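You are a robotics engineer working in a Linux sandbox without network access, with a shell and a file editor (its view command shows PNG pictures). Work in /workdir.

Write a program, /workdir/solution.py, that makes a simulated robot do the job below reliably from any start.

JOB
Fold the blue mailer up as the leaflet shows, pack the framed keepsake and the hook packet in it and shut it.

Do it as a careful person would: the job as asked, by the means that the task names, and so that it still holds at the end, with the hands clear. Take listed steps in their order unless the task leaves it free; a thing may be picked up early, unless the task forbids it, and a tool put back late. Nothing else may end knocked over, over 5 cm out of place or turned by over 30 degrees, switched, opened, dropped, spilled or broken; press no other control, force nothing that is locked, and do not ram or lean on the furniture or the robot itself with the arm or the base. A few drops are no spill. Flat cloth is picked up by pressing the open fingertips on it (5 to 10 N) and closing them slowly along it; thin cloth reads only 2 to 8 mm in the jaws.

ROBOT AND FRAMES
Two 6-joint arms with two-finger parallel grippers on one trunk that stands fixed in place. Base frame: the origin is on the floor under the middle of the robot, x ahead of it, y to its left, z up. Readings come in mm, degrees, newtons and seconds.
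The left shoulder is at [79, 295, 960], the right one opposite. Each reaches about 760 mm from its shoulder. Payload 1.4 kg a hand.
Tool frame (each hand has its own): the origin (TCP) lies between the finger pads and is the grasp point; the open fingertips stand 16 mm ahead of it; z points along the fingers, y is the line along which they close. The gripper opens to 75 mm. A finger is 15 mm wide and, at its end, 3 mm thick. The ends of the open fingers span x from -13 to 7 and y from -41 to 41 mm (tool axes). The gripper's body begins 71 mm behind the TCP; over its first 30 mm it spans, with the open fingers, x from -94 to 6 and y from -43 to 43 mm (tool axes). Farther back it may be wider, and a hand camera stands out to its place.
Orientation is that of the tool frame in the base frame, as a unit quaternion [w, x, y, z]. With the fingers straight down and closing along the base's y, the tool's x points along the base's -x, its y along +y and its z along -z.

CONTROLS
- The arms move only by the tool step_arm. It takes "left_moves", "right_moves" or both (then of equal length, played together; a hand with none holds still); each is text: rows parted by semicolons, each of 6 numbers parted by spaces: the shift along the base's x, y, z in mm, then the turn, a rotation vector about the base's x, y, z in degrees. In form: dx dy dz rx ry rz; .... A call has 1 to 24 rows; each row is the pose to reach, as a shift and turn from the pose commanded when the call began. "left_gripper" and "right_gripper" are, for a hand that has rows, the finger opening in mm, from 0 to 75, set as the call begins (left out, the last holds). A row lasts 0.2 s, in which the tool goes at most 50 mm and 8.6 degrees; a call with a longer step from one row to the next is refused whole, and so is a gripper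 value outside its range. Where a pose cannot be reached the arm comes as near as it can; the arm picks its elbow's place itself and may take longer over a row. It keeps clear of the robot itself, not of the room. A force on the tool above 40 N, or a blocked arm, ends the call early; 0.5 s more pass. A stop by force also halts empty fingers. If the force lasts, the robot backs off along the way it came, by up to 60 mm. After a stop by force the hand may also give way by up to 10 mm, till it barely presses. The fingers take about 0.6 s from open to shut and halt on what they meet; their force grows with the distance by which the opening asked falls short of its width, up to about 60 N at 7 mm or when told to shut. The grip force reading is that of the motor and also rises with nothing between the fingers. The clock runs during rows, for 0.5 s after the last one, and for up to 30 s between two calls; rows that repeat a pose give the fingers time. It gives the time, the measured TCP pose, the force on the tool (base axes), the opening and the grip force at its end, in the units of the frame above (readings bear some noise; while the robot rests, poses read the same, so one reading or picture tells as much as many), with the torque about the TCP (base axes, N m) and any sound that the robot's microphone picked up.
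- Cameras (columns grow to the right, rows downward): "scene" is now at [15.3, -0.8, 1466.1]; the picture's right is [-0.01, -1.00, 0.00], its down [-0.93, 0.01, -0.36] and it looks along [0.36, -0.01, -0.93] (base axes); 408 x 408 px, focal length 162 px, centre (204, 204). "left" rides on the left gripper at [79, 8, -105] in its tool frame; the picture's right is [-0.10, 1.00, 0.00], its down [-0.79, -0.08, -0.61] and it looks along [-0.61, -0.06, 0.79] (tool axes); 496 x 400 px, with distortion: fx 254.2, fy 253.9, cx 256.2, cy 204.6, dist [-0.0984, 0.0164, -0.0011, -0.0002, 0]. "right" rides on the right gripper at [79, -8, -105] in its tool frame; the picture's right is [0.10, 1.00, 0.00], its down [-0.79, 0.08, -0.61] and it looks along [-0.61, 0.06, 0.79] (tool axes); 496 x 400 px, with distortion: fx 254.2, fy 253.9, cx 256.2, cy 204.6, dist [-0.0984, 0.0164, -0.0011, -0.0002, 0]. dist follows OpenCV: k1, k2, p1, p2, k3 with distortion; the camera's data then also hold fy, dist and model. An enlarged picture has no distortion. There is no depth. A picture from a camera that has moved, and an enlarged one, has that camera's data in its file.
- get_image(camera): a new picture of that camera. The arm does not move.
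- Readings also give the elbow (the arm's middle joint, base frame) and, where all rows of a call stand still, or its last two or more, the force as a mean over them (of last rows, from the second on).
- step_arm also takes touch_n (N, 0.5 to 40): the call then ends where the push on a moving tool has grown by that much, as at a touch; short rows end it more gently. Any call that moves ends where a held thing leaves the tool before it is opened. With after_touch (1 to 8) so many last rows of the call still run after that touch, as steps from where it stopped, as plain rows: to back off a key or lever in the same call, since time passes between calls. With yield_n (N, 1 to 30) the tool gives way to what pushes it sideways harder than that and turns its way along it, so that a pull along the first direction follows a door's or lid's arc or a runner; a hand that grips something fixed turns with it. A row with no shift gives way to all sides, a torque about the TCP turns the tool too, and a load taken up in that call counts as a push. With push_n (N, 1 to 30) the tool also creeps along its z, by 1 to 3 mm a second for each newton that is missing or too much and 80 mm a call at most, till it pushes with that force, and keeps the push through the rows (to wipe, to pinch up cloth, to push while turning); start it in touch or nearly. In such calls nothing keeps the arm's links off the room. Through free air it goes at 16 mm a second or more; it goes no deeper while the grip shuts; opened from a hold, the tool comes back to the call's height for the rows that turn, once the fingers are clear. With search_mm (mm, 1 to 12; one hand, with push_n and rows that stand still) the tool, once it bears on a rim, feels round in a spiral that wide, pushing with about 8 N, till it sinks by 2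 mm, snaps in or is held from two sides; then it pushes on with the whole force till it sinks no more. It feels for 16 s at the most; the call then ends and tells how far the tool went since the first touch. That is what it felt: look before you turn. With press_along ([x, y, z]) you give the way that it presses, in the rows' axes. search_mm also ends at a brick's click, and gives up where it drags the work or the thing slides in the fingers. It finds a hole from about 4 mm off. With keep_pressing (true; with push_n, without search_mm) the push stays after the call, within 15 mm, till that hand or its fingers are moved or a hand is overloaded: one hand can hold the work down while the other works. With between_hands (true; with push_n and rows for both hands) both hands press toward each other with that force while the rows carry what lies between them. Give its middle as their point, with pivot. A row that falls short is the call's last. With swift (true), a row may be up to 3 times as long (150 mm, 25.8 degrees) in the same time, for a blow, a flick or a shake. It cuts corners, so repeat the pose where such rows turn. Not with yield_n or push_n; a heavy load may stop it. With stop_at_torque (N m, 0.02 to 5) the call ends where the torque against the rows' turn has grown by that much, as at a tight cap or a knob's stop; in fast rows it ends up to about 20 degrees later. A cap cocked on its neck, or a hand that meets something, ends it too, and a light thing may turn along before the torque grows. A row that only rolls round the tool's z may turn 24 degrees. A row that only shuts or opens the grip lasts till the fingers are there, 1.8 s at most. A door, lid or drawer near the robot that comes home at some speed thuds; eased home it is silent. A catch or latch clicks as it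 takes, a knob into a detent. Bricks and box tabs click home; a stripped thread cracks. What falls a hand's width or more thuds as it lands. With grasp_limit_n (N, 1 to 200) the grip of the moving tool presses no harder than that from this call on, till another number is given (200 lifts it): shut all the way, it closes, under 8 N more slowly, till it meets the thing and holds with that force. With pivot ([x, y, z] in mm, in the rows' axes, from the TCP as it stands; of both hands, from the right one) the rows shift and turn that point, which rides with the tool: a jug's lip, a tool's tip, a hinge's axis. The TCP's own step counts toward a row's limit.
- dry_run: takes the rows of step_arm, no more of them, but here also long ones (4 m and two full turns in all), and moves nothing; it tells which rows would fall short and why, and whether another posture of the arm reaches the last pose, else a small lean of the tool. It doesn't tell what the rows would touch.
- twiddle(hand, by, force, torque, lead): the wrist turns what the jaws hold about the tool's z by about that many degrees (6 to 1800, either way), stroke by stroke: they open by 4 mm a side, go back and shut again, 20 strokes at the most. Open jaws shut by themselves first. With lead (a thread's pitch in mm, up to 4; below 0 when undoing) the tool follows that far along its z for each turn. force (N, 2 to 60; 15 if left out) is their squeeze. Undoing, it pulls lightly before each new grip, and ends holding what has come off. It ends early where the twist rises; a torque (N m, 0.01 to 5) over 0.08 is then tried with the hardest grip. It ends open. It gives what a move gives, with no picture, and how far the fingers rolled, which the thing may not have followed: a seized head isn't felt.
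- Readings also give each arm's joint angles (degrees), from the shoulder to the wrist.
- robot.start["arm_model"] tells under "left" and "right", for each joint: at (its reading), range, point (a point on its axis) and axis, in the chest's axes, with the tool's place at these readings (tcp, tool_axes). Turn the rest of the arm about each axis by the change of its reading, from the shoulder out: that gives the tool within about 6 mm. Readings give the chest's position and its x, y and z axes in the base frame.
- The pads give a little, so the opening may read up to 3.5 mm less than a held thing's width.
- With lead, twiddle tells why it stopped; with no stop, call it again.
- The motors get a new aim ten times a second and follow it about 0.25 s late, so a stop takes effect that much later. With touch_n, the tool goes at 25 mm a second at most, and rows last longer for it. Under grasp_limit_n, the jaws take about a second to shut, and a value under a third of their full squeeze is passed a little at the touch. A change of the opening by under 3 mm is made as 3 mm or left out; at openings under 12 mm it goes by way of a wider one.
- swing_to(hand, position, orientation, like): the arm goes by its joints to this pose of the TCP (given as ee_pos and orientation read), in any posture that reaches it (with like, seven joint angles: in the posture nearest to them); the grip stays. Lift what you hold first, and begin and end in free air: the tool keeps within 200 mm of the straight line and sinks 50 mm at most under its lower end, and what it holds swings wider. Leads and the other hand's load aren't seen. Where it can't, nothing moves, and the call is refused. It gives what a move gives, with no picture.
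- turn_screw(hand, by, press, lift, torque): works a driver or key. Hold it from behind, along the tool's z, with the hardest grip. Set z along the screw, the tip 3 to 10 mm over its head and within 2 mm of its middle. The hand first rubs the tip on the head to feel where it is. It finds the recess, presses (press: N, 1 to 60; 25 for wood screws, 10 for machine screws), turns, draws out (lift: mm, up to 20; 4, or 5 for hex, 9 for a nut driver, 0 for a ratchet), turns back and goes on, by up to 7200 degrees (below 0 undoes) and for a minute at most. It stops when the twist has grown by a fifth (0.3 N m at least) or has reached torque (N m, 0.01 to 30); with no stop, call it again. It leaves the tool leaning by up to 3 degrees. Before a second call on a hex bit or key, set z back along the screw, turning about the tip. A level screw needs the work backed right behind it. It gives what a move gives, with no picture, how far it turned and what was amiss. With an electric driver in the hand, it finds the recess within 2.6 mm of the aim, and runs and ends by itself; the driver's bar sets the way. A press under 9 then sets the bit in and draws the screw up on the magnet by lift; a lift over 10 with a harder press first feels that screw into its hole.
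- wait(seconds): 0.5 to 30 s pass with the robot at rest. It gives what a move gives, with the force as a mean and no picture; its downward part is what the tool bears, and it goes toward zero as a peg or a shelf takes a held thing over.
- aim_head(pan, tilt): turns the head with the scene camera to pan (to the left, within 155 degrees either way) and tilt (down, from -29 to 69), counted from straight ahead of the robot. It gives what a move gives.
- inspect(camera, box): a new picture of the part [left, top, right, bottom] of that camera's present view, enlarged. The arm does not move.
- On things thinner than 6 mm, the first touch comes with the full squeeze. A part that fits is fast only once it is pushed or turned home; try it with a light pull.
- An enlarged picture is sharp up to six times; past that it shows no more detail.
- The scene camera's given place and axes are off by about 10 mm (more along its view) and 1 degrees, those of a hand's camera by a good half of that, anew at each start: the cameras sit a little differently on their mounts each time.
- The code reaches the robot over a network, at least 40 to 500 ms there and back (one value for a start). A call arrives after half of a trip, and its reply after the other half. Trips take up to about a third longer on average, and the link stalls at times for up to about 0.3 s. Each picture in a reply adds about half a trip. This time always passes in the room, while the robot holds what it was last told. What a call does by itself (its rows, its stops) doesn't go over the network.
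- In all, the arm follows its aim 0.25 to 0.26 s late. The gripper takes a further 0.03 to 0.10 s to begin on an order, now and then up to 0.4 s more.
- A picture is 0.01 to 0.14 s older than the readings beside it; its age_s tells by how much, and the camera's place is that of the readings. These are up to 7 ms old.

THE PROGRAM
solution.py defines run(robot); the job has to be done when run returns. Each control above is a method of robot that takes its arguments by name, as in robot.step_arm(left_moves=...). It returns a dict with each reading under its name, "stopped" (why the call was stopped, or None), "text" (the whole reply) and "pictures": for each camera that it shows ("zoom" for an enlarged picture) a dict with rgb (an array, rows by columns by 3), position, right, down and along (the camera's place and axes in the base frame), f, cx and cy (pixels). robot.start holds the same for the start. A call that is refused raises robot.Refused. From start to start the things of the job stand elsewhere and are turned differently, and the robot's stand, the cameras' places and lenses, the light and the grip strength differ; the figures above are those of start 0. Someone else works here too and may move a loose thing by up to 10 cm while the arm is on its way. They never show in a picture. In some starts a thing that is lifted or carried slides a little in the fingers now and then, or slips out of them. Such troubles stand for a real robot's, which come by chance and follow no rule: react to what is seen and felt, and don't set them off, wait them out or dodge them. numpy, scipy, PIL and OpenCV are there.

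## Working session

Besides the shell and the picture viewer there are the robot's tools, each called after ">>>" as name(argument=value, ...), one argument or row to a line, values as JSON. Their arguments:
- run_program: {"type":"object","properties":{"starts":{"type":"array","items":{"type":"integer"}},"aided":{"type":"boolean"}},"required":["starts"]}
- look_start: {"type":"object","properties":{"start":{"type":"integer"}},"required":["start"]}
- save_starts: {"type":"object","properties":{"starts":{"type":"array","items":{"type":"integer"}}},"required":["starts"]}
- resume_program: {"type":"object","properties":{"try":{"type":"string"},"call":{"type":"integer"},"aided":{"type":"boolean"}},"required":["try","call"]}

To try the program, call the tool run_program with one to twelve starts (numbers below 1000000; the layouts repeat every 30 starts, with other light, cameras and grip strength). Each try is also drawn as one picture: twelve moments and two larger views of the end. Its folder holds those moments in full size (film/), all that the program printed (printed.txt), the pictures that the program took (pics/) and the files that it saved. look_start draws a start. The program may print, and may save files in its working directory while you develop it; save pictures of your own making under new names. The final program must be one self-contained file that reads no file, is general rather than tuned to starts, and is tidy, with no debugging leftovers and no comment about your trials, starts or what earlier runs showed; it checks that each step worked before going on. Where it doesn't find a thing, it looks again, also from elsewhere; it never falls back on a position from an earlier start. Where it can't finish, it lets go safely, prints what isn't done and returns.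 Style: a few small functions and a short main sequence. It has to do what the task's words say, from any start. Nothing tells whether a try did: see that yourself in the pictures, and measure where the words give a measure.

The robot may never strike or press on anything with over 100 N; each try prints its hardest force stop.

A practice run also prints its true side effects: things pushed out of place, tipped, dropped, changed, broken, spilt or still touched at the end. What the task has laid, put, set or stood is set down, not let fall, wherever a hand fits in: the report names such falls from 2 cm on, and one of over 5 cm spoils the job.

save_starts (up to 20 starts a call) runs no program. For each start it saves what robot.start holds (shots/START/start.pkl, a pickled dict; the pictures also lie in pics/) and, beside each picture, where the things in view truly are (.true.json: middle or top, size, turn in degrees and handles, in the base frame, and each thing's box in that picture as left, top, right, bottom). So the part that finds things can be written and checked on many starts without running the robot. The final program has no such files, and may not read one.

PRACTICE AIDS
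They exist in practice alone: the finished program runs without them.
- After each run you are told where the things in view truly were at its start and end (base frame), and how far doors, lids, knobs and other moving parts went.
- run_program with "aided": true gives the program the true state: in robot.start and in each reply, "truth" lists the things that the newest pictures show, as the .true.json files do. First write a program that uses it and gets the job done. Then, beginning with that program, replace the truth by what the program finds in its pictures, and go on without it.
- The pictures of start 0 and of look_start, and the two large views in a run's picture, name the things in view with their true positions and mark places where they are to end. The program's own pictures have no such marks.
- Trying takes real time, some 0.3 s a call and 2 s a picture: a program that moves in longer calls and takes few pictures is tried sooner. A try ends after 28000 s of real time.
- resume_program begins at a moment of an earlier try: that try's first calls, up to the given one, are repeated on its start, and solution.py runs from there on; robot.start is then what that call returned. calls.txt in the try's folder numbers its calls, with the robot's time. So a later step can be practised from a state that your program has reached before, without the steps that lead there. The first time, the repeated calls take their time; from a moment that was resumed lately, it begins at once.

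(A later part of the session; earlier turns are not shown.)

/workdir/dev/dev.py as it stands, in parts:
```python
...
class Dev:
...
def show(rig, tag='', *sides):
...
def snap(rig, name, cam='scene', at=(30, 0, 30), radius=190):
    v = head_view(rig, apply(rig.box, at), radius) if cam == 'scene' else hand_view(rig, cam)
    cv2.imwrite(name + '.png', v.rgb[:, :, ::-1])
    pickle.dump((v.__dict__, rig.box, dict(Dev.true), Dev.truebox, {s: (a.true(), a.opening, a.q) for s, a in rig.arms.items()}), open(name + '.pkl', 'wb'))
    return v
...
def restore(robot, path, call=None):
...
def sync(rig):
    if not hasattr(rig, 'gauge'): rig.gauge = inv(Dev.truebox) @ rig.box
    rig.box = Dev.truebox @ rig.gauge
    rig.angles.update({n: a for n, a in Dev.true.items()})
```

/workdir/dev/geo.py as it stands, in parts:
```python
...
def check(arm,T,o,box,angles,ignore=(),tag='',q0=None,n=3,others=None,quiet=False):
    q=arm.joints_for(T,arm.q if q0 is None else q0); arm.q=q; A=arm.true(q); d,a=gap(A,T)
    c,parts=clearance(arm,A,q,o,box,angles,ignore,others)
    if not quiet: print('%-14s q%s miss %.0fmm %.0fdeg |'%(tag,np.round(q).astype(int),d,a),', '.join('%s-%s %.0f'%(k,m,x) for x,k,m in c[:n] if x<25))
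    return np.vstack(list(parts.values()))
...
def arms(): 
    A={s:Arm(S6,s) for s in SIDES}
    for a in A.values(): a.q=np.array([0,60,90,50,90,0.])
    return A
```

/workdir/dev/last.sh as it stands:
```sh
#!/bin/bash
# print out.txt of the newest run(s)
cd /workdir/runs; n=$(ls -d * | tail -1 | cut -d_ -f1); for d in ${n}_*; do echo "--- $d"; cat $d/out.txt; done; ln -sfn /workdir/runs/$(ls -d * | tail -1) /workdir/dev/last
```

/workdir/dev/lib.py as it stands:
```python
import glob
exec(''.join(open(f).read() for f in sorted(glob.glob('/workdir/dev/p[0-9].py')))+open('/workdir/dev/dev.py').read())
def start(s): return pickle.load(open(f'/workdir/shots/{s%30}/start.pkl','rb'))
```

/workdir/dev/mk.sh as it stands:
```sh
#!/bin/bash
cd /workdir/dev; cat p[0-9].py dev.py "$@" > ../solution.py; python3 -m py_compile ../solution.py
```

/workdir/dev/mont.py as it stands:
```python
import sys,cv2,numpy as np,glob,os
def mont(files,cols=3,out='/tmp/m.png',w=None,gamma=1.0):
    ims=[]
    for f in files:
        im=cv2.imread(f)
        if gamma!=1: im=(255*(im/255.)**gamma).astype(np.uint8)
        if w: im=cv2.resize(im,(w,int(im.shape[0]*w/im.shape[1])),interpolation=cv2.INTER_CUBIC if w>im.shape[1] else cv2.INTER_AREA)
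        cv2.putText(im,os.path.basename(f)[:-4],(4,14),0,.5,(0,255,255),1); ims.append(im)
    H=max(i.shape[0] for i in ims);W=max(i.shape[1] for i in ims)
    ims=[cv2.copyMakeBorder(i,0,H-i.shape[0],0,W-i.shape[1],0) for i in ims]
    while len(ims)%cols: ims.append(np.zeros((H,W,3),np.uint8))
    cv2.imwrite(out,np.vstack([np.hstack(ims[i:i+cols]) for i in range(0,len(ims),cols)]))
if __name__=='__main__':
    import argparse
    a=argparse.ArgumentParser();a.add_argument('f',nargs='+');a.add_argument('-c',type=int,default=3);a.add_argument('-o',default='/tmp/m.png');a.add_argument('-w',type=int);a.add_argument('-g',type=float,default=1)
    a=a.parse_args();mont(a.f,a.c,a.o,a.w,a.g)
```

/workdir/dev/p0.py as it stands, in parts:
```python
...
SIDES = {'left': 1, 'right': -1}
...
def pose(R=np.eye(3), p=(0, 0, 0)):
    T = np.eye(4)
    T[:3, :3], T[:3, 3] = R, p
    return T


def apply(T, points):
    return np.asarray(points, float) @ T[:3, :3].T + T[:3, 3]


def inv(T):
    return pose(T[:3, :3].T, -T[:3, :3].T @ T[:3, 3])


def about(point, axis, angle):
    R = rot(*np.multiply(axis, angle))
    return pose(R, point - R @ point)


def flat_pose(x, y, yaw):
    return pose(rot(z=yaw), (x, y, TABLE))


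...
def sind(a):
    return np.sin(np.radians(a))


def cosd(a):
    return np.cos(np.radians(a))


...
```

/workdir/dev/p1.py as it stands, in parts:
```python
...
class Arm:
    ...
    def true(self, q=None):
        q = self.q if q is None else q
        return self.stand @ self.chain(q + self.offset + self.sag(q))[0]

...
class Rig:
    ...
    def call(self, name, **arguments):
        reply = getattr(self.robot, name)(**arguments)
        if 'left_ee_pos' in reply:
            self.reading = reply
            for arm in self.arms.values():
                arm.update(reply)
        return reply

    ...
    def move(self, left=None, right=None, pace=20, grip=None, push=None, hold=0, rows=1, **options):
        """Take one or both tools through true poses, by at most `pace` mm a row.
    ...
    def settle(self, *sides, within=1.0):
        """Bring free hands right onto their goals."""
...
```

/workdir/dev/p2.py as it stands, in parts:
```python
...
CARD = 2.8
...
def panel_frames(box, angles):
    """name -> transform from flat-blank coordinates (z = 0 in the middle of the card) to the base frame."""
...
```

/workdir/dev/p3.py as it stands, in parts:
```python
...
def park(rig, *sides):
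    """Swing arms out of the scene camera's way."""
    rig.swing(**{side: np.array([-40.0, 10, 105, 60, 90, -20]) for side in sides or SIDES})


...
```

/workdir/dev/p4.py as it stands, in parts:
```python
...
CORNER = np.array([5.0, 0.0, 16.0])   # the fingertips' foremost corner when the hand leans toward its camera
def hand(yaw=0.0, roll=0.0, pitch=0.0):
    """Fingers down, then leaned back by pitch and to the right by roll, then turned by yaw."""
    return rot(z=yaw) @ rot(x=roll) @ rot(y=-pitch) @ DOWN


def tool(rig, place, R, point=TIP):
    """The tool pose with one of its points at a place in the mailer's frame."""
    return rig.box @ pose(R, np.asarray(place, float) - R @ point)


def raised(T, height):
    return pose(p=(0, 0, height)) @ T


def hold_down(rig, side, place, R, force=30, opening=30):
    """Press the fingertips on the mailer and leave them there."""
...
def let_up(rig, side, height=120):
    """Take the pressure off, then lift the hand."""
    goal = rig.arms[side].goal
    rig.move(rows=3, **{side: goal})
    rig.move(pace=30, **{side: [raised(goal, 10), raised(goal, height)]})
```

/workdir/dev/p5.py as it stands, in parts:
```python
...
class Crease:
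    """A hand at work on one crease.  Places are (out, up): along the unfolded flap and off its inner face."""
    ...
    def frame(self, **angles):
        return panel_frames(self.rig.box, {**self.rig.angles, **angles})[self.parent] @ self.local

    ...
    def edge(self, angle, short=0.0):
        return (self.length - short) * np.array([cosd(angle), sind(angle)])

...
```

```bash
cd /workdir/dev && ./last.sh && python3 mont.py last/s0.png last/s1.png last/s2.png last/s3.png -c 4 -w 380 -g 0.8
```

```text
--- 022_start6
#66 . |  | l [-97.5  42.9   9.1] e[-7.   3.4 -2.7] F[0 0 2] o75
#68 . |  | l [-89.9  38.3  12.3] e[ 0.6 -1.3  0.6] F[-1 -1 -2] o75
#69 . |  | l [-89.5  38.6  12. ] e[ 1.  -0.9  0.3] F[ 4 -4 -3] o75
#70 . |  | l [-90.8  40.3  12.1] e[-0.3  0.7  0.3] F[-2 -1 -4] o75
#71 . |  | l [-94.6  43.9   2.2] e[-4.1  4.4 -0.5] F[-3  1 11] o75 p[ 0  0 -4]
#72 . |  | l [-97.3  46.5   0.5] e[-6.8  6.9 -3.2] F[-3 -1 21] o75 p[  0   0 -25]
#73 . |  | l [-93.6  48.3  -3.5] e[-6.   8.7 -7.3] F[-7  0 27] o63 p[  0   0 -25]
#74 . | F=14 | l [-93.2  48.7   4.1] e[-8.9  9.1 -6.7] F[-3  0 27] o63 p[  0   0 -25]
#75 . | F=34 | l [-83.7  45.5  17.1] e[-4.3  5.9 -3.6] F[-3  0 26] o57 p[  0   0 -25]
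#76 . | F=52 | l [-75.4  44.8  23.3] e[-4.6  5.3 -2.6] F[-3  1 27] o57 p[  0   0 -25]
#77 . | F=25 | l [-81.3  42.6  33.4] e[-4.9  3.   1.4] F[ 6 -1  6] o74 p[ 0  0 -8]
#78 . | F=25 | l [-78.3  40.1  39.4] e[-1.9  0.5 -4.6] F[ 0 -1 -4] o74
prise True
#79 . | F=25 | l [-89.3  41.7  54.1] e[-0.2  2.1  0.1] F[ 4 -1 -2] o70
#80 . | F=25 | r [ 21.8 -53.4  13.1] e[-7.8 -6.6 -3.7] F[ 0 -1  2] o30
#82 . | F=25 | r [ 27.5 -50.6  14.2] e[-2.1 -3.9 -2.7] F[-4 -5  1] o30
#83 . | F=25 | r [ 32.3 -44.9  20.3] e[2.7 1.8 3.4] F[-4 -5  1] o30
#84 . | F=25 | r [ 30.9 -45.6  18.1] e[1.3 1.1 1.3] F[ 2 -1  2] o30
#85 . | F=25 | r [ 28.1 -48.5   5.7] e[-1.5 -1.7  0.9] F[0 0 8] o30 p[ 0  0 -4]
#86 . | F=25 | r [ 20.9 -53.7  -2.6] e[-8.7 -6.9 -7.5] F[ 3  1 28] o30 p[  0   0 -30]
#87 . | F=25 | l [-85.   43.3   5.9] e[-6.   3.7 -1.1] F[-4  2  2] o70
#88 . | F=40 | l [-70.2  41.7  22.5] e[-4.3  2.1 -1.8] F[-4 -1 -5] o71 p[2 0 2]
#89 . | F=62 | l [-53.4  42.3  36.1] e[-4.6  2.7 -0.2] F[-10   3   2] o71 p[4 0 2]
#90 . | F=95 | l [-19.9  42.1  44.6] e[5.7 2.5 2.7] F[-10   2   2] o71 p[6 0 0]
checkpoint 90
#91 . | F=108 | l [-22.5  41.   46.3] e[18.6  1.4  4.4] F[ 2 -1 -3] o45 p[6 0 0]
#92 . | d(2 0 -1) F=110 | l [-32.1  40.9  46.8] e[21.5  1.4  4.9] F[ 3 -1 -2] o20 p[6 0 0]
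#93 . | d(2 0 -1) F=91 | l [-54.8  41.8  51.9] e[6.7 2.2 9.9] F[0 1 5] o2 p[4 0 0]
   NOTE 94 left hand out of reach, approached as far as the arm can: row 9 (row 9: the arm would meet the other arm; short by 11.0 mm and 2.0 degrees) | the left forearm leant on something, up to 9 N
#95 . | d(2 0 -1) F=106 | l [-43.2  41.1  50.2] e[-0.7 -0.2  0.6] F[0 0 3] o2 p[ 4  0 -2]
   NOTE 96 left hand out of reach, approached as far as the arm can: row 2 (row 2: the arm would meet the other arm; short by 4.0 mm and 2.0 degrees)
#97 . | d(2 0 -1) F=107 | l [-42.   41.4  50.4] e[-1.3 -0.5  0.7] F[0 0 3] o2 p[ 4  0 -3]
   NOTE 98 left hand out of reach, approached as far as the arm can: row 1 (row 1: the arm would meet the other arm; short by 6.0 mm and 1.0 degrees)
#99 . | d(2 0 -1) F=109 | l [-41.   41.1  49.8] e[-1.1 -0.5  0.4] F[1 0 3] o2 p[ 3  0 -5]
#101 held | d(2 0 -1) F=108 | l [-41.4  41.1  49.9] e[-1.5 -0.6  0.5] F[ 0 -1  1] o2 p[ 3  0 -5] | r [ 21.6 -53.6  -3. ] e[-8.  -6.9 -7.8] F[ 1 -1 28] o30 p[  0   0 -30]
   NOTE 102 left hand out of reach, approached as far as the arm can: row 1 (row 1: the arm would meet the other arm; short by 9.0 mm and 1.0 degrees)
#103 . | d(2 0 -1) F=110 | l [-39.5  40.6  49.6] e[-0.6 -0.7  0.7] F[ 3 -1  3] o2
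   NOTE 104 right hand out of reach, approached as far as the arm can: row 1 (row 1: the arm would meet the other arm; short by 12.0 mm and 2.0 degrees)
#105 . | d(2 0 -1) F=110 | r [ 29.3 -48.1   6.4] e[5.7 3.9 5.3] F[ 0 -1  3] o30
#106 . | d(10 -29 -2) tilt 9 z 27 F=102 B=2 lo=2 | r [ 17.3 -82.3  70.2] e[-12.3 -35.6 -54.6] F[  4   0 -18] o30
checkpoint 106
#107 . | d(2 27 1) F=83 | l [-65.8  66.1  52.2] e[ 7.1 -2.4  3.6] F[ 6 -2 -2] o2 | r [ 101.6 -196.1  141.5] e[-1.3 -0.3 -5.1] F[-11   2   0] o60
#108 . | d(2 28 1) F=83 ro=2 | l [-65.8  66.3  52.2] e[ 7.2 -2.2  3.6] F[ 5 -2 -1] o2 | r [  96.9 -170.5   84.5] e[-2.7 -1.1 -2.1] F[-7  0  2] o60
#110 . | d(2 28 1) F=83 ro=2 | l [-65.8  66.3  52.2] e[ 7.2 -2.2  3.6] F[ 5 -2 -1] o2 | r [ 102.4 -169.4   86.4] e[ 2.8 -0.1 -0.3] F[-11   3   2] o60
#111 . | d(2 28 1) F=83 ro=2 | l [-65.8  66.4  52.2] e[ 7.2 -2.1  3.6] F[ 6 -2 -1] o2 | r [ 101.  -169.3   87.7] e[ 1.4 -0.   1. ] F[ 2  0 -1] o60
#112 . | d(2 28 1) F=83 ro=2 | l [-65.7  66.4  52.2] e[ 7.3 -2.1  3.6] F[ 6 -1 -1] o2 | r [  98.7 -169.3   85.4] e[-0.9 -0.  -1.3] F[ 8 -2 -3] o60
#114 . | d(2 28 1) F=83 ro=2 | l [-65.7  66.4  52.1] e[ 7.3 -2.1  3.5] F[ 5 -2 -2] o2 | r [  80.8 -116.8   64.9] e[-1.5 -0.4  0.6] F[-1 -1  2] o60
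#115 . | d(2 28 1) F=83 | l [-65.6  66.5  52.1] e[ 7.3 -2.   3.5] F[ 5 -1  0] o2 | r [  82.3 -115.9   64.5] e[0.  0.5 0.2] F[-9 -1  2] o0
checkpoint 116
#117 . | d(4 29 0) F=64 | l [-70.   69.1  49.5] e[3.  0.6 0.9] F[ 5  0 -2] o30 | r [  82.3 -115.9   64.5] e[0.  0.5 0.2] F[-8  0  2] o0
#118 . | d(4 29 0) F=61 | l [-68.1  69.2 140.7] e[4.8 0.7 2. ] F[ 0  0 -2] o30 | r [  82.3 -115.9   64.5] e[0.  0.5 0.2] F[-9 -1  3] o0
#120 . | d(4 29 0) F=61 | r [  70.3 -118.9   71.2] e[-2.  -2.5 -4.4] F[ 7 -2 -3] o0 p[ 0  0 -1]
#121 . | d(4 29 0) F=61 | r [  58.7 -120.5   67. ] e[-4.5 -3.7 -9.5] F[ 6 -1 -3] o0 p[ 0  0 -1]
#122 . | d(4 29 0) F=61 | r [  43.6 -121.4   67.1] e[ -7.   -4.4 -10.6] F[ 5 -1 -3] o0 p[ 0  0 -2]
#123 . | d(4 29 0) F=61 | r [  35.4 -122.7   52. ] e[ -9.1  -5.9 -13.4] F[ 4  0 -4] o0 p[ 0  0 -3]
#124 . | d(4 29 0) F=61 | r [  22.6 -124.2   28.7] e[-15.6  -7.8 -21.4] F[ 1 -2  3] o0 p[ 0  0 -4]
#125 . | d(4 29 0) F=61 | r [   9.3 -127.8    7.8] e[-21.6 -11.6 -29.4] F[ 2 -1  4] o0 p[ 0  0 -4]
#127 held | d(4 29 0) F=61 | r [   9.5 -127.7    8. ] e[-21.3 -11.5 -29.3] F[ 1 -1  3] o0 p[ 0  0 -4]
#128 . | d(4 29 0) F=61 | r [  71.9 -115.8   58.4] e[14.8  1.1  9.9] F[-5  0  8] o0
#129 . | d(4 29 0) F=61 | r [  71.7 -115.9   58.5] e[14.6  1.  10. ] F[-3  0  9] o30
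#130 . | d(4 29 0) F=61 | r [  58.  -181.    76.2] e[ 3.9 -0.1 -0.6] F[ 1  1 -2] o30
#131 . | d(4 29 0) F=61 | r [  55.2 -180.2  157.9] e[1.1 0.8 1.1] F[ 0  1 -2] o30
132
real 165 s
```

View /tmp/m.png

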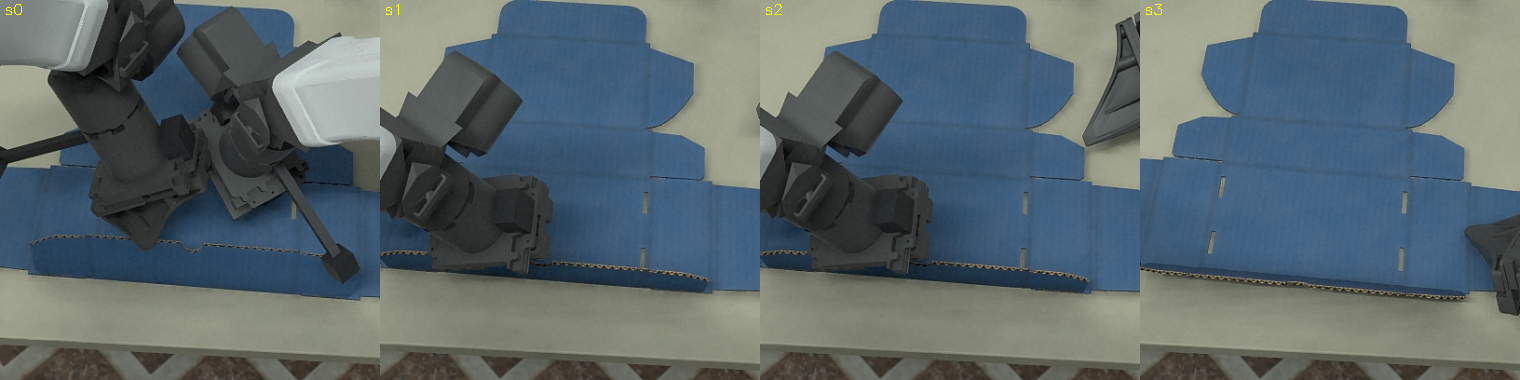

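```bash
cd /workdir/dev && cat > e16.py <<'EOF'
def ear_tool(F,beta,r0,d0,s):
    z=-np.array([sind(beta),s*cosd(beta),0]); x=np.array([-cosd(beta),s*sind(beta),0])
    return F@pose(np.array([x,np.cross(z,x),z]).T,(61.5+r0,s*(100+d0),0))
def main(robot):
    rig=restore(robot,'022_start6',93); sync(rig); Dev.trace=('left',)
    c=Crease(rig,'left','front',45,60,flip=True)
    depth=14
    Q=lambda a:c.tool(c.edge(a,depth),a-90,25)
    def load(a):
        M=c.frame()[:3,0]*9*(0.34*a+9)
        return {'left':np.r_[0,0,-4,M]}
    c.move(Q(90),push=load(90))
    let_up(rig,'right'); park(rig,'right')
    for a in (110,130,148): c.move(Q(a),push=load(a),pace=12)
    snap(rig,'s0'); rig.call('wait',seconds=9); show(rig,'held','left')
    c.move([Q(120),Q(86)],pace=25)
    sync(rig); print('checkpoint',Dev.n)
    # tilt
    hinge=lambda psi:rig.box@about(np.array([-61.5,0,0]),(0,-1,0),psi)
    grasp=inv(rig.box)@rig.arms['left'].goal
    def E(psi,th,ph,out=0): return ear_tool(panel_frames(hinge(psi),{'back':th,'right back ear':ph})['right back ear'],24,40,32,-1)@pose(p=(0,0,-out))
    Dev.trace=('left','right')
    rig.move(left=hinge(30)@grasp,right=raised(E(22,0,15,90),40),grip={'right':60},pace=30)
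    rig.move(right=E(22,0,15,60)); rig.settle('right'); snap(rig,'s1')
    rig.move(right=E(22,0,15),pace=12)
    rig.move(right=E(22,0,15),grip={'right':0},grasp_limit_n=60,hold=5); snap(rig,'s2')
    print('checkpoint',Dev.n)
    rig.move(grip={'left':30},grasp_limit_n=200,hold=2); rig.move(left=raised(rig.arms['left'].goal,90)); park(rig,'left')
    Dev.trace=('right',)
    for k in ((22,25,15),(20,50,8),(20,75,0),(15,100,-8),(10,125,-15),(8,148,-18)):
        M=9*(0.34*k[1]+9)
        rig.move(right=E(*k),pace=12,push={'right':np.r_[0,0,-M/123,-rig.box[:3,1]*M]})
    snap(rig,'s3'); rig.call('wait',seconds=9); show(rig,'held','right')
    rig.move(right=[E(8,120,-12),E(6,90,0)],pace=20)
    rig.move(grip={'right':30},grasp_limit_n=200,hold=2)
    rig.move(right=E(6,90,0,70)); rig.move(right=raised(rig.arms['right'].goal,80)); snap(rig,'s4'); print(Dev.n)
EOF
./mk.sh e16.py
```

```text
(no output)
```

>>> resume_program(
  try="022_start6",
  call=93,
  aided=true,
)

```text
start 6: the program ran to its end; ended at 238 s after 37 calls; force stops 0; side effects: none; picture: runs/023_start6/film.png
truly, at the start (base frame, mm): blue mailer middle [372.0, 51.0, 741.0], turned -91.0 degrees; framed keepsake middle [372.0, -333.0, 754.0], turned 138.0 degrees; blue mailer inside top [376.0, 51.0, 743.0], turned -91.0 degrees; hook packet middle [447.0, -260.0, 754.0], turned 129.0 degrees; goods board middle [404.0, -302.0, 743.0], turned 134.0 degrees; blue mailer right inner wall middle [369.0, -150.0, 741.0], turned to 0.0 degrees (shut 90.0, open 0.0); blue mailer front wall middle [280.0, 52.0, 741.0], turned to 0.0 degrees (shut 90.0, open 0.0); blue mailer right wall top middle [370.0, -117.0, 741.0], turned to 0.0 degrees (shut 90.0, open 0.0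); blue mailer left front ear middle [283.0, 179.0, 741.0], turned to -0.0 degrees (shut 90.0, open 0.0); blue mailer right outer wall middle [370.0, -83.0, 741.0], turned to 0.0 degrees (shut 90.0, open 0.0); blue mailer right front ear middle [280.0, -75.0, 741.0], turned to -0.0 degrees (shut 90.0, open 0.0); blue mailer left outer wall middle [373.0, 185.0, 741.0], turned to 0.0 degrees (shut 90.0, open 0.0); blue mailer right back ear middle [461.0, -78.0, 741.0], turned to 0.0 degrees (shut 90.0, open 0.0); blue mailer left wall top middle [374.0, 219.0, 741.0], turned to 0.0 degrees (shut 90.0, open 0.0); blue mailer back wall middle [464.0, 50.0, 741.0], turned to -0.0 degrees (shut 90.0, open 0.0); blue mailer left inner wall middle [374.0, 252.0, 741.0], turned to 0.0 degrees (shut 90.0, open 0.0)
truly, at the end (base frame, mm): blue mailer middle [372.0, 54.0, 742.0], turned -91.0 degrees; framed keepsake middle [372.0, -333.0, 754.0], turned 138.0 degrees; blue mailer inside top [376.0, 54.0, 743.0], turned -91.0 degrees; hook packet middle [446.0, -265.0, 754.0], turned 134.0 degrees; blue mailer right inner wall middle [368.0, -147.0, 743.0], turned to -0.0 degrees (shut 90.0, open 0.0); blue mailer right wall top middle [368.0, -114.0, 742.0], turned to 0.0 degrees (shut 90.0, open 0.0); blue mailer right outer wall middle [369.0, -80.0, 742.0], turned to 0.7 degrees (shut 90.0, open 0.0); blue mailer right back ear middle [460.0, -75.0, 742.0], turned to 0.5 degrees (shut 90.0, open 0.0); blue mailer right front ear middle [296.0, -72.0, 768.0], turned to -1.1 degrees (shut 90.0, open 0.0); blue mailer right lid wing middle [553.0, -65.0, 742.0], turned to 0.1 degrees (shut 90.0, open 0.0); goods board middle [404.0, -302.0, 743.0], turned 134.0 degrees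; blue mailer back wall middle [464.0, 52.0, 742.0], turned to -0.0 degrees (shut 90.0, open 0.0); blue mailer front wall middle [299.0, 56.0, 769.0], turned to 66.4 degrees (shut 90.0, open 0.0); blue mailer lid middle [555.0, 50.0, 742.0], turned to 0.0 degrees (shut 90.0, open 0.0); blue mailer left inner wall middle [377.0, 255.0, 742.0], turned to -0.0 degrees (shut 90.0, open 0.0); blue mailer tuck flap middle [641.0, 48.0, 742.0], turned to 0.0 degrees (shut 90.0, open 0.0)
truly, parts that move: blue mailer right inner wall turns from 90 (shut) to 0 (open) degrees: 0 at the start, 0 to 0 on the way, -0 at the end; blue mailer front wall turns from 90 (shut) to 0 (open) degrees: 0 at the start, 0 to 139.6 on the way, 66.4 at the end; blue mailer right wall top turns from 90 (shut) to 0 (open) degrees: 0 at the start, 0 to 0 on the way, 0 at the end; blue mailer left front ear turns from 90 (shut) to 0 (open) degrees: -0 at the start, -7 to -0 on the way, -1.1 at the end; blue mailer right outer wall turns from 90 (shut) to 0 (open) degrees: 0 at the start, 0 to 0.8 on the way, 0.7 at the end; blue mailer right front ear turns from 90 (shut) to 0 (open) degrees: -0 at the start, -7 to -0 on the way, -1.1 at the end; blue mailer left outer wall turns from 90 (shut) to 0 (open) degrees: 0 at the start, 0 to 0.4 on the way, 0 at the end; blue mailer right back ear turns from 90 (shut) to 0 (open) degrees: 0 at the start, 0 to 0.5 on the way, 0.5 at the end
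```

```bash
cd /workdir/dev && ./last.sh && python3 mont.py last/s0.png last/s1.png last/s2.png last/s3.png -c 4 -w 380 -g 0.8
```

```text
--- 023_start6
#94 . | F=90 | l [-61.6  39.6  50.7] e[-0.1  0.1  0.7] F[-5  2  7] o2 p[ 0  0 -4]
#95 . | F=90 | l [-62.   39.7  50.8] e[-0.5  0.2  0.8] F[-4  2  7] o2 p[ 0  0 -4]
#96 . | F=90 | l [-62.1  39.6  50.7] e[-0.6  0.1  0.8] F[-4  2  7] o2 p[ 0  0 -4]
#98 . | F=110 | l [-44.1  40.5  49. ] e[0.8 1.  2. ] F[-3  1  6] o2 p[ 0  0 -4]
#99 . | d(-8 0 1) F=131 | l [-35.2  39.5  40.6] e[-4.9 -0.1  2. ] F[-7  1  5] o2 p[ 0  0 -4]
#100 . | d(-5 1 7) F=139 lfe=-5 rfe=-5 | l [-29.4  38.3  35.5] e[-9.  -1.3  8.4] F[-8  0  7] o2 p[ 0  0 -4]
#102 held | d(-5 1 7) F=140 lfe=-7 rfe=-7 | l [-29.1  38.2  35.1] e[-8.8 -1.3  8. ] F[-8  1  6] o2 p[ 0  0 -4]
#103 . | d(-8 4 1) F=88 | l [-70.5  41.9  51.9] e[-5.6  2.3  2.1] F[ 3 -2  2] o2
checkpoint 103
#104 . | d(6 -1 0) tilt 1 z 2 F=57 | l [-82.4  38.1  44.3] e[-0.7  1.5 -1.5] F[1 1 4] o2 | r [ 107.1 -196.7  135.4] e[-1.1 -0.9 -2.4] F[-11   2   0] o60
#105 . | d(6 -1 0) tilt 1 z 2 F=57 | l [-82.4  38.1  44.3] e[-0.7  1.5 -1.5] F[2 1 4] o2 | r [  96.3 -171.5   83.4] e[-3.3 -2.2 -3.2] F[-7  2  2] o60
#107 . | d(6 -1 0) tilt 1 z 2 F=57 | l [-82.3  38.1  44.3] e[-0.6  1.5 -1.5] F[1 1 4] o2 | r [  99.4 -169.6   85.5] e[-0.2 -0.3 -1.1] F[-10   1   1] o60
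#108 . | d(6 -1 0) tilt 1 z 2 F=57 | l [-82.3  38.1  44.3] e[-0.6  1.5 -1.5] F[2 1 4] o2 | r [ 101.8 -169.6   88. ] e[ 2.3 -0.3  1.4] F[ 5 -1 -2] o60
#109 . | d(6 -1 0) tilt 1 z 2 F=57 | l [-82.3  38.2  44.3] e[-0.6  1.6 -1.5] F[1 1 4] o2 | r [ 100.7 -169.    87.7] e[1.1 0.3 1.1] F[-4  1  2] o60
#111 . | d(6 -1 0) tilt 1 z 2 F=57 | l [-82.2  38.3  44.4] e[-0.4  1.6 -1.4] F[1 0 3] o2 | r [  76.7 -116.8   57.4] e[-5.6 -0.4 -7. ] F[10 -1 -5] o60
#112 . | d(6 -1 0) tilt 1 z 2 F=57 | l [-82.2  38.3  44.4] e[-0.4  1.6 -1.4] F[1 1 4] o2 | r [  84.2 -115.8   63.6] e[ 1.9  0.6 -0.7] F[ 3 -1 -2] o0
checkpoint 113
#114 . | d(6 -1 0) F=66 | l [-81.1  38.   46.8] e[0.7 1.3 0.9] F[ 3 -2 -3] o30 | r [  84.2 -115.8   63.6] e[ 1.9  0.6 -0.7] F[ 3  0 -2] o0
#115 . | d(6 -1 0) F=66 | l [-77.8  34.9 140.2] e[ 4.  -1.7  4.4] F[ 0  0 -2] o30 | r [  84.2 -115.8   63.6] e[ 1.9  0.6 -0.7] F[ 3 -1 -2] o0
#118 . | d(6 -1 0) F=66 | r [  75.5 -117.6   68.8] e[ 3.3 -1.2 -6.8] F[ 7 -1 -3] o0 p[ 0  0 -1]
#119 . | d(6 -1 0) F=66 | r [  66.9 -116.6   70.5] e[ 3.8  0.2 -6. ] F[ 6 -1 -3] o0 p[ 0  0 -2]
#120 . | d(6 -1 0) F=66 | r [  55.  -119.7   69.3] e[ 4.4 -2.7 -8.3] F[ 6 -1 -3] o0 p[ 0  0 -3]
#121 . | d(6 -1 0) F=66 | r [  47.  -120.3   55.5] e[ 2.4 -3.5 -9.9] F[ 4  1 -3] o0 p[ 0  0 -3]
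#122 . | d(6 -1 0) F=66 | r [  38.2 -122.5   37.8] e[ -0.   -6.1 -12.4] F[ 1 -1  2] o0 p[ 0  0 -4]
#123 . | d(6 -1 0) F=66 | r [  27.9 -121.9   18.8] e[ -3.   -5.7 -18.5] F[1 0 3] o0 p[ 0  0 -4]
#125 held | d(6 -1 0) F=66 | r [  28.6 -121.5   19.7] e[ -2.2  -5.3 -17.6] F[1 0 2] o0 p[ 0  0 -4]
#126 . | d(6 -1 0) F=66 | r [  74.7 -113.9   60. ] e[17.7  3.1 11.5] F[-4  0  7] o0
#127 . | d(6 -1 0) F=66 | r [  74.3 -113.9   60.3] e[17.2  3.1 11.8] F[0 1 6] o30
#128 . | d(6 -1 0) F=66 | r [  58.8 -180.    77.8] e[4.7 0.9 1. ] F[ 0  1 -3] o30
#129 . | d(6 -1 0) F=66 | r [  55.7 -179.5  159.3] e[1.5 1.5 2.5] F[ 0  2 -4] o30
130
real 110 s
```

View /tmp/m.png

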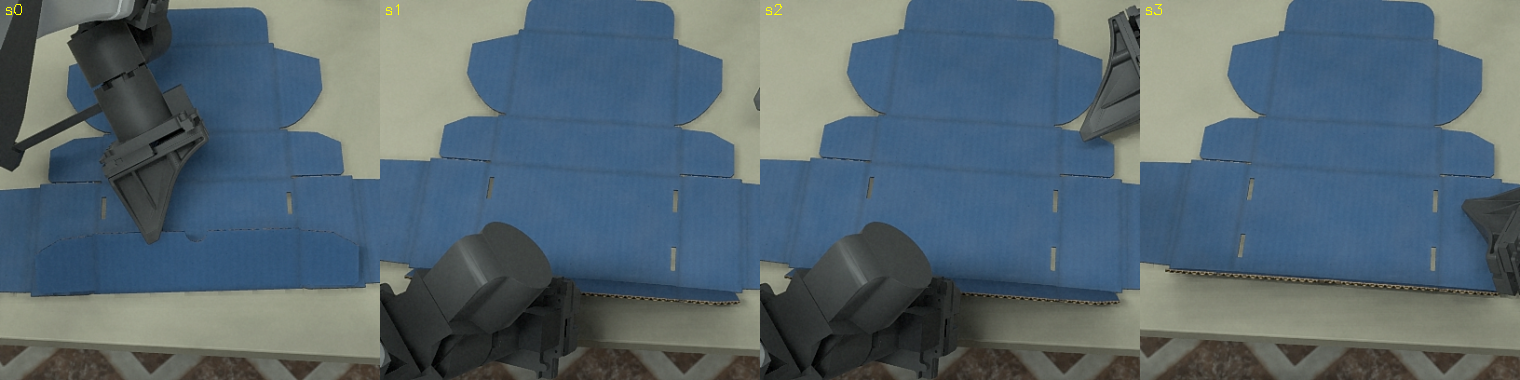

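```bash
cd /workdir/dev && cat > e17.py <<'EOF'
def ear_tool(F,beta,r0,d0,s):
    z=-np.array([sind(beta),s*cosd(beta),0]); x=np.array([-cosd(beta),s*sind(beta),0])
    return F@pose(np.array([x,np.cross(z,x),z]).T,(61.5+r0,s*(100+d0),0))
def main(robot):
    rig=restore(robot,'023_start6',103); sync(rig)
    hinge=lambda psi:rig.box@about(np.array([-61.5,0,0]),(0,-1,0),psi)
    rolled=rig.box@about(np.array([0,164,0]),(-1,0,0),13)
    grasp=inv(rig.box)@rig.arms['left'].true()
    def E(b,th,ph,out=0): return ear_tool(panel_frames(b,{'back':th,'right back ear':ph})['right back ear'],24,40,32,-1)@pose(p=(0,0,-out))
    Dev.trace=('left','right')
    rig.move(left=rolled@grasp,right=raised(E(rolled,0,18,90),40),grip={'right':66},pace=30)
    print([(n,Dev.things[n]['centre']) for n in ('right back ear','right lid wing','right inner wall','back wall')], apply(panel_frames(rolled,{})['right back ear'],(90,-127,0)))
    rig.move(right=E(rolled,0,18,60)); rig.settle('right'); snap(rig,'s1')
    rig.move(right=E(rolled,0,18),pace=12)
    rig.move(right=E(rolled,0,18),grip={'right':0},grasp_limit_n=60,hold=5); snap(rig,'s2')
    print('checkpoint',Dev.n)
    rig.move(grip={'left':30},grasp_limit_n=200,hold=2); rig.move(left=raised(rig.arms['left'].goal,90)); park(rig,'left')
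    Dev.trace=('right',)
    for k in ((22,10,25),(22,25,18),(20,50,8),(20,75,0),(15,100,-8),(10,125,-15),(8,146,-18)):
        M=4*(0.34*k[1]+9)
        rig.move(right=E(hinge(k[0]),*k[1:]),pace=12,push={'right':np.r_[0,0,-M/123,-rig.box[:3,1]*M]})
    snap(rig,'s3'); rig.call('wait',seconds=9); show(rig,'held','right')
    rig.move(right=[E(hinge(8),120,-12),E(hinge(6),88,0)],pace=20)
    rig.move(grip={'right':30},grasp_limit_n=200,hold=2)
    rig.move(right=E(hinge(6),88,0,70)); rig.move(right=raised(rig.arms['right'].goal,80)); snap(rig,'s4'); print(Dev.n)
EOF
./mk.sh e17.py
```

```text
(no output)
```

>>> resume_program(
  try="023_start6",
  call=103,
  aided=true,
)

```text
start 6: the program ran to its end; ended at 239 s after 27 calls; force stops 0; side effects: none; picture: runs/024_start6/film.png
truly, at the start (base frame, mm): blue mailer middle [372.0, 51.0, 741.0], turned -91.0 degrees; framed keepsake middle [372.0, -333.0, 754.0], turned 138.0 degrees; blue mailer inside top [376.0, 51.0, 743.0], turned -91.0 degrees; hook packet middle [447.0, -260.0, 754.0], turned 129.0 degrees; goods board middle [404.0, -302.0, 743.0], turned 134.0 degrees; blue mailer right inner wall middle [369.0, -150.0, 741.0], turned to 0.0 degrees (shut 90.0, open 0.0); blue mailer front wall middle [280.0, 52.0, 741.0], turned to 0.0 degrees (shut 90.0, open 0.0); blue mailer right wall top middle [370.0, -117.0, 741.0], turned to 0.0 degrees (shut 90.0, open 0.0); blue mailer left front ear middle [283.0, 179.0, 741.0], turned to -0.0 degrees (shut 90.0, open 0.0); blue mailer right outer wall middle [370.0, -83.0, 741.0], turned to 0.0 degrees (shut 90.0, open 0.0); blue mailer right front ear middle [280.0, -75.0, 741.0], turned to -0.0 degrees (shut 90.0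, open 0.0); blue mailer left outer wall middle [373.0, 185.0, 741.0], turned to 0.0 degrees (shut 90.0, open 0.0); blue mailer right back ear middle [461.0, -78.0, 741.0], turned to 0.0 degrees (shut 90.0, open 0.0); blue mailer left wall top middle [374.0, 219.0, 741.0], turned to 0.0 degrees (shut 90.0, open 0.0); blue mailer back wall middle [464.0, 50.0, 741.0], turned to -0.0 degrees (shut 90.0, open 0.0); blue mailer left inner wall middle [374.0, 252.0, 741.0], turned to 0.0 degrees (shut 90.0, open 0.0)
truly, at the end (base frame, mm): blue mailer middle [380.0, 61.0, 741.0], turned -93.0 degrees; framed keepsake middle [372.0, -333.0, 754.0], turned 138.0 degrees; blue mailer inside top [384.0, 60.0, 743.0], turned -93.0 degrees; hook packet middle [447.0, -260.0, 754.0], turned 129.0 degrees; blue mailer right lid wing middle [448.0, -58.0, 863.0], turned to 0.6 degrees (shut 90.0, open 0.0); blue mailer right back ear middle [438.0, -70.0, 770.0], turned to -1.7 degrees (shut 90.0, open 0.0); blue mailer right inner wall middle [368.0, -140.0, 742.0], turned to -0.0 degrees (shut 90.0, open 0.0); blue mailer right wall top middle [370.0, -107.0, 742.0], turned to -0.0 degrees (shut 90.0, open 0.0); blue mailer right outer wall middle [372.0, -73.0, 742.0], turned to 0.0 degrees (shut 90.0, open 0.0); blue mailer right front ear middle [306.0, -63.0, 770.0], turned to -1.1 degrees (shut 90.0, open 0.0); blue mailer lid middle [455.0, 56.0, 862.0], turned to -0.0 degrees (shut 90.0, open 0.0); blue mailer tuck flap middle [464.0, 56.0, 948.0], turned to -0.0 degrees (shut 90.0, open 0.0); goods board middle [405.0, -302.0, 743.0], turned 134.0 degrees; blue mailer back wall middle [445.0, 57.0, 772.0], turned to 83.6 degrees (shut 90.0, open 0.0); blue mailer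 front wall middle [314.0, 64.0, 771.0], turned to 82.2 degrees (shut 90.0, open 0.0); blue mailer left lid wing middle [461.0, 171.0, 863.0], turned to 0.8 degrees (shut 90.0, open 0.0)
truly, parts that move: blue mailer right inner wall turns from 90 (shut) to 0 (open) degrees: 0 at the start, 0 to 0 on the way, -0 at the end; blue mailer front wall turns from 90 (shut) to 0 (open) degrees: 0 at the start, 0 to 139.6 on the way, 82.2 at the end; blue mailer right wall top turns from 90 (shut) to 0 (open) degrees: 0 at the start, 0 to 0 on the way, -0 at the end; blue mailer left front ear turns from 90 (shut) to 0 (open) degrees: -0 at the start, -7 to -0 on the way, -0.7 at the end; blue mailer right outer wall turns from 90 (shut) to 0 (open) degrees: 0 at the start, 0 to 2.1 on the way, 0 at the end; blue mailer right front ear turns from 90 (shut) to 0 (open) degrees: -0 at the start, -7 to -0 on the way, -1.1 at the end; blue mailer left outer wall turns from 90 (shut) to 0 (open) degrees: 0 at the start, 0 to 2.3 on the way, 2.2 at the end; blue mailer right back ear turns from 90 (shut) to 0 (open) degrees: 0 at the start, -18.6 to 26.3 on the way, -1.7 at the end
```

```bash
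cd /workdir/dev && ./last.sh && python3 mont.py last/s1.png last/s2.png last/s3.png last/s4.png -c 4 -w 380 -g 0.8
```

```text
--- 024_start6
#104 . | d(4 4 -1) tilt 12 z 36 F=86 lo=2 lr=4 li=4 | l [-58.1  55.5  78.8] e[3.6 1.5 0.2] F[ 4 -3 -2] o2 | r [ 131.1 -180.5  147.4] e[-1.4 -2.5 -4.5] F[-10   0   0] o66
[('right back ear', [457.0, -69.0, 800.0]), ('right lid wing', [550.0, -60.0, 795.0]), ('right inner wall', [364.0, -138.0, 818.0]), ('back wall', [462.0, 56.0, 774.0])] [454.4 -59.7 806.8]
#105 . | d(3 5 -1) tilt 12 z 36 F=86 lo=2 lr=4 li=4 | l [-59.6  56.1  79.1] e[2.1 2.1 0.4] F[ 4 -3 -1] o2 | r [ 118.2 -156.1   95.1] e[-2.1 -1.7 -2.6] F[-11   0   1] o66
#107 . | d(3 5 -1) tilt 12 z 36 F=86 lo=2 lr=4 li=4 | l [-59.7  56.1  79. ] e[2.  2.1 0.3] F[ 5 -3 -1] o2 | r [ 120.6 -154.8   96.7] e[ 0.2 -0.3 -1.1] F[-1  0 -2] o66
#108 . | d(3 5 -1) tilt 12 z 36 F=86 lo=2 lr=4 li=4 | l [-59.7  56.1  79. ] e[2.  2.1 0.3] F[ 4 -2 -2] o2 | r [ 121.3 -154.9   95.4] e[ 1.  -0.5 -2.3] F[ 9 -1 -2] o66
#109 . | d(3 5 -1) tilt 12 z 36 F=86 lo=2 lr=4 li=4 | l [-59.8  56.2  79. ] e[1.9 2.2 0.3] F[ 4 -3 -1] o2 | r [ 119.8 -154.3   94. ] e[-0.5  0.2 -3.8] F[1 0 1] o66
#111 . | d(3 5 -1) tilt 12 z 36 F=86 lo=2 lr=4 li=4 | l [-59.8  56.2  79. ] e[1.9 2.2 0.3] F[ 4 -1 -2] o2 | r [  94.2 -107.2   73. ] e[-1.7  0.3  3.5] F[-3 -1  1] o66
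#112 . | d(1 7 -1) tilt 12 z 36 F=87 B=2 lo=2 lr=4 li=4 rbe=19 | l [-61.2  57.5  78.2] e[ 0.5  3.5 -0.5] F[ 5 -3 -2] o2 | r [  95.6 -106.9   68.9] e[-0.3  0.5 -0.5] F[4 0 0] o2
checkpoint 113
#114 . | d(1 6 -1) tilt 12 z 34 F=83 lo=2 lr=4 li=4 rbe=19 | l [-62.2  56.1  77.1] e[-0.5  2.2 -1.5] F[0 0 2] o30 | r [  95.7 -106.9   68.8] e[-0.2  0.5 -0.7] F[ 4 -1  1] o2
#115 . | d(1 7 -1) tilt 12 z 34 F=83 lo=2 lr=4 li=4? rbe=19 | l [-58.4  54.4 169.1] e[3.3 0.5 0.5] F[ 1 -1 -2] o30 | r [  95.8 -106.8   68.7] e[-0.1  0.6 -0.8] F[3 0 1] o2
#117 . | d(-13 -5 4) tilt 23 z 25 F=82 B=5 lo=2? lr=4? li=4? rbe=26 | r [  76.8 -113.3   75.4] e[-0.6  2.1  3.7] F[ 8  1 -2] o2
#118 . | d(-16 -4 5) tilt 26 z 28 F=82 B=16 lo=2? lr=4? li=4? rbe=21 | r [  69.1 -113.5   84. ] e[-2.5  2.6  7.9] F[7 0 0] o2 p[ 0  0 -1]
#119 . | d(-18 -3 6) tilt 25 z 27 F=82 B=41 lo=2? lr=4? li=4? rbe=12 | r [  59.9 -111.4   86.8] e[-3.2  5.4 10.3] F[6 0 0] o2 p[ 0  0 -1]
#120 . | d(-17 -3 5) tilt 20 z 26 F=82 B=72 lo=2? lr=4? li=4? rbe=4 | r [  48.3 -112.3   85.4] e[-2.3  4.6  7.8] F[ 5 -1 -2] o2 p[ 0  0 -1]
#121 . | d(-17 -3 4) tilt 9 z 19 F=82 B=106 lo=2? lr=4? li=4? rbe=-3 | r [  40.6 -113.4   68.1] e[-3.9  3.4  2.8] F[ 4 -1 -2] o2 p[ 0  0 -1]
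#122 . | d(9 5 -5) tilt 10 z 11 F=82 B=126 lo=2? lr=4? li=4? rbe=-19 | r [  38.8 -113.9   50.2] e[0.6 2.5 0. ] F[ 1 -1  4] o2 p[ 0  0 -2]
#123 . | d(4 8 -2) tilt 12 z 13 F=82 B=142 lbe=-9 lo=2? lr=4? li=4? rbe=-17 ro=2 | r [  33.5 -109.4   46.2] e[2.  6.8 7.9] F[ 0 -4  8] o2 p[ 0  0 -2]
#125 held | d(4 8 -2) tilt 12 z 13 F=82 B=144 lbe=-17 lo=2? lr=4? li=4? rbe=-18 ro=2 | r [  33.5 -109.6   44.9] e[2.  6.6 6.6] F[ 1 -2  7] o2 p[ 0  0 -2]
#126 . | d(18 5 -1) tilt 6 z 15 F=82 B=95 lbe=-6 lo=2? lr=4? li=4? rbe=-2 | r [  71.1 -112.3   61.7] e[12.8  4.7 13.1] F[-4  0  7] o2
#127 . | d(16 7 -1) F=82 B=88 lbe=-6 lo=2? lr=4? li=4? rbe=-2 | r [  71.7 -112.4   62.3] e[13.4  4.6 13.7] F[-5 -1  7] o30
#128 . | d(14 6 -2) F=82 B=84 lbe=-6? lo=2? lr=4? rbe=-2 | r [  58.8 -179.7   74.9] e[ 2.5  1.2 -2. ] F[ 1  1 -3] o30
#129 . | d(14 6 -2) F=82 B=84 lbe=-6? lo=2? lr=4? rbe=-2 | r [  56.3 -179.6  156.7] e[ 0.   1.3 -0.2] F[ 1  2 -3] o30
130
real 88 s
```

View /tmp/m.png

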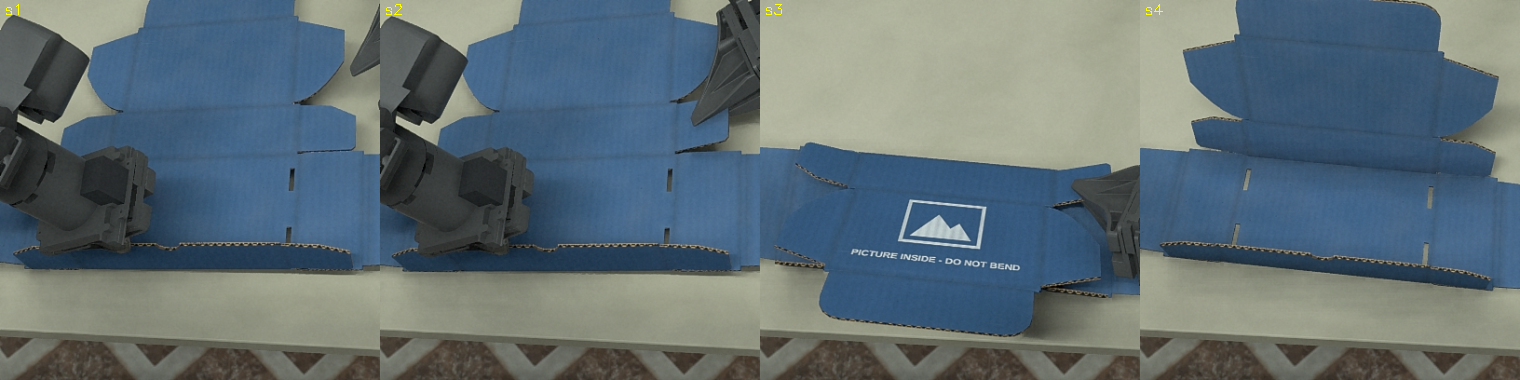

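```bash
cd /workdir/dev && cat > /tmp/t3.py <<'EOF'
exec(open('/workdir/dev/geo.py').read())
class R_: pass
rig=R_()
for side in ('right','left'):
  s=SIDES[side]; o='left' if side=='right' else 'right'
  for bx in ((385,40),(435,180)):
    rig.box=box=flat_pose(*bx,0); A=arms(); a=A[side]; ang={'front':83,'back':83}
    print('==',side,bx)
    H=check(A[o],tool(rig,(-12,s*-45,CARD),hand(0,-s*-28,20),CORNER),0,box,ang,ignore=('floor',),tag='holder')
    for wall,t,ors in (('front',-1,{-35:(0,25,15),60:(0,25,15),130:(0,25,15)}),('back',1,{-25:(0,42,15),45:(0,38,25),90:(0,30,30),130:(0,25,33)})):
        E=f'{side} {wall} ear'
        for ph,(y,r,p) in ors.items():
            ang[E]=ph; F=panel_frames(box,ang)[E]; ang[E]=max(ph,0)
            P=apply(inv(box)@F,(t*(61.5+32),s*138,-7))
            check(a,tool(rig,P,hand(y,-s*r,p)),0,box,ang,ignore=(E,),tag=f'{wall} {ph}',others={'H':H})
        ang[E]=75
EOF
python3 /tmp/t3.py
```

```text
== right (385, 40)
holder         q[ 23  30 132 -13  74  33] miss 0mm 0deg | tip-table 1, body-lw 20, body-lfe 21
front -35      q[ 31  15 144  -6  77  37] miss 0mm 0deg | 
front 60       q[ 26  21 131   1  75  32] miss 0mm 0deg | 
front 130      q[ 32  25 125   2  78  38] miss 0mm 0deg | finger-F 19, tip-F 20
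back -25       q[ 12  43 105   3  54  27] miss 0mm 0deg | body-rw 13, finger-rw 20
back 45        q[ 16  30 128 -18  65  34] miss 0mm 0deg | finger-rw 19, body-rw 22
back 90        q[ 26  26 132 -19  80  38] miss 0mm 0deg | body-rw 14, finger-rfe 18, finger-rw 18
back 130       q[ 32  28 128 -17  89  40] miss 0mm 0deg | body-rw 15, finger-rfe 16, body-L 18
== right (435, 180)
holder         q[ -2  33 122   2  63   8] miss 0mm 0deg | tip-table 1, body-lw 20, body-lfe 21
front -35      q[ 45  34 112   5  84  50] miss 0mm 0deg | 
front 60       q[40 40 98 13 81 45] miss 0mm 0deg | 
front 130      q[43 46 87 17 83 49] miss 0mm 0deg | finger-F 19, tip-F 20
back -25       q[26 58 74 10 62 41] miss 0mm 0deg | body-rw 13, finger-rw 20
back 45        q[32 45 99 -8 75 46] miss 0mm 0deg | finger-rw 19, body-rw 22
back 90        q[39 44 98 -5 89 48] miss 0mm 0deg | body-rw 14, finger-rfe 18, finger-rw 18
back 130       q[43 47 90  1 97 49] miss 0mm 0deg | body-rw 15, finger-rfe 16, body-L 18
== left (385, 40)
holder         q[ 35  35 122 -11  80  43] miss 0mm 0deg | tip-table 1, body-rw 20, body-rfe 21
front -35      q[ 13  10 150  -2  70  21] miss 0mm 0deg | 
front 60       q[ 11  18 136   4  69  19] miss 0mm 0deg | 
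front 130      q[ 19  20 133   3  72  26] miss 0mm 0deg | finger-F 19, tip-F 20
back -25       q[  0  42 105  12  50  14] miss 0mm 0deg | body-lw 13, finger-lw 20
back 45        q[  3  28 130 -12  57  21] miss 0mm 0deg | finger-lw 19, body-lw 22
back 90        q[ 12  22 138 -19  71  27] miss 0mm 0deg | body-lw 14, finger-lfe 18, finger-lw 18
back 130       q[ 20  22 136 -20  81  30] miss 0mm 0deg | body-lw 15, finger-lfe 16, body-L 18
== left (435, 180)
holder         q[45 55 81  9 86 51] miss 0mm 0deg | tip-table 1, body-rw 20, body-rfe 21
front -35      q[-17  21 132  18  62 -12] miss 0mm 0deg | 
front 60       q[-14  28 118  23  63  -8] miss 0mm 0deg | 
front 130      q[ -7  27 120  19  64   0] miss 0mm 0deg | finger-F 19, tip-F 20
back -25       q[-17  58  72  44  46  -9] miss 0mm 0deg | body-lw 13, finger-lw 20
back 45        q[-18  40 105  16  48  -2] miss 0mm 0deg | finger-lw 19, body-lw 22
back 90        q[-12  30 121   0  58   4] miss 0mm 0deg | body-lw 14, finger-lfe 18, finger-lw 18
back 130       q[ -6  27 126  -8  66   9] miss 0mm 0deg | body-lw 15, finger-lfe 16, body-L 18
```

```bash
cd /workdir/dev && cat > e18.py <<'EOF'
OTHER={'left':'right','right':'left'}
def hold_floor(rig,side,force=25):
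    s=SIDES[side]; hold_down(rig,side,(-12,45*s),hand(0,-s*28,20),force,0)
def push_ear(rig,side,wall,peak):
    s=SIDES[side]; t=1 if wall=='back' else -1; E=f'{side} {wall} ear'
    table={'front':([-35,140],[25,25],[15,15]),'back':([-25,45,90,130],[42,38,30,25],[15,25,30,33])}[wall]
    def at(ph,d=38):
        F=panel_frames(np.eye(4),{**rig.angles,E:ph})[E]
        return tool(rig,apply(F,(t*(61.5+32),s*(100+d),-7)),hand(0,-s*np.interp(ph,table[0],table[1]),np.interp(ph,table[0],table[2])))
    first=at(table[0][0])
    rig.move(grip={side:0},pace=40,**{side:[raised(first@pose(p=(0,0,-90)),60),first@pose(p=(0,0,-90)),first@pose(p=(0,0,-15))]})
    rig.move(**{side:first},pace=12)
    rig.move(**{side:[at(a) for a in (0,25,50)]},pace=10)
    rig.move(**{side:[at(a) for a in (70,90)]},pace=10)
    rig.move(**{side:[at(a) for a in (110,peak)]},pace=8)
    rig.call('wait',seconds=8); show(rig,'held',side)
    rig.move(**{side:[at(105),at(80),at(55)]},pace=15)
    rig.move(**{side:[at(55)@pose(p=(0,0,-70)),raised(at(55)@pose(p=(0,0,-90)),60)]},pace=30)
def main(robot):
    rig=restore(robot,'024_start6',130); sync(rig)
    rig.angles={'front':82,'back':84}
    for side in ('right','left'):
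        o=OTHER[side]; Dev.trace=()
        hold_floor(rig,o); Dev.trace=(side,)
        for wall in ('back','front'): push_ear(rig,side,wall,130)
        Dev.trace=(); let_up(rig,o); show(rig,'done'); 
        if side=='right': park(rig,'left'); snap(rig,'s0')
    park(rig); snap(rig,'s1'); print(Dev.n)
EOF
./mk.sh e18.py
```

```text
(no output)
```

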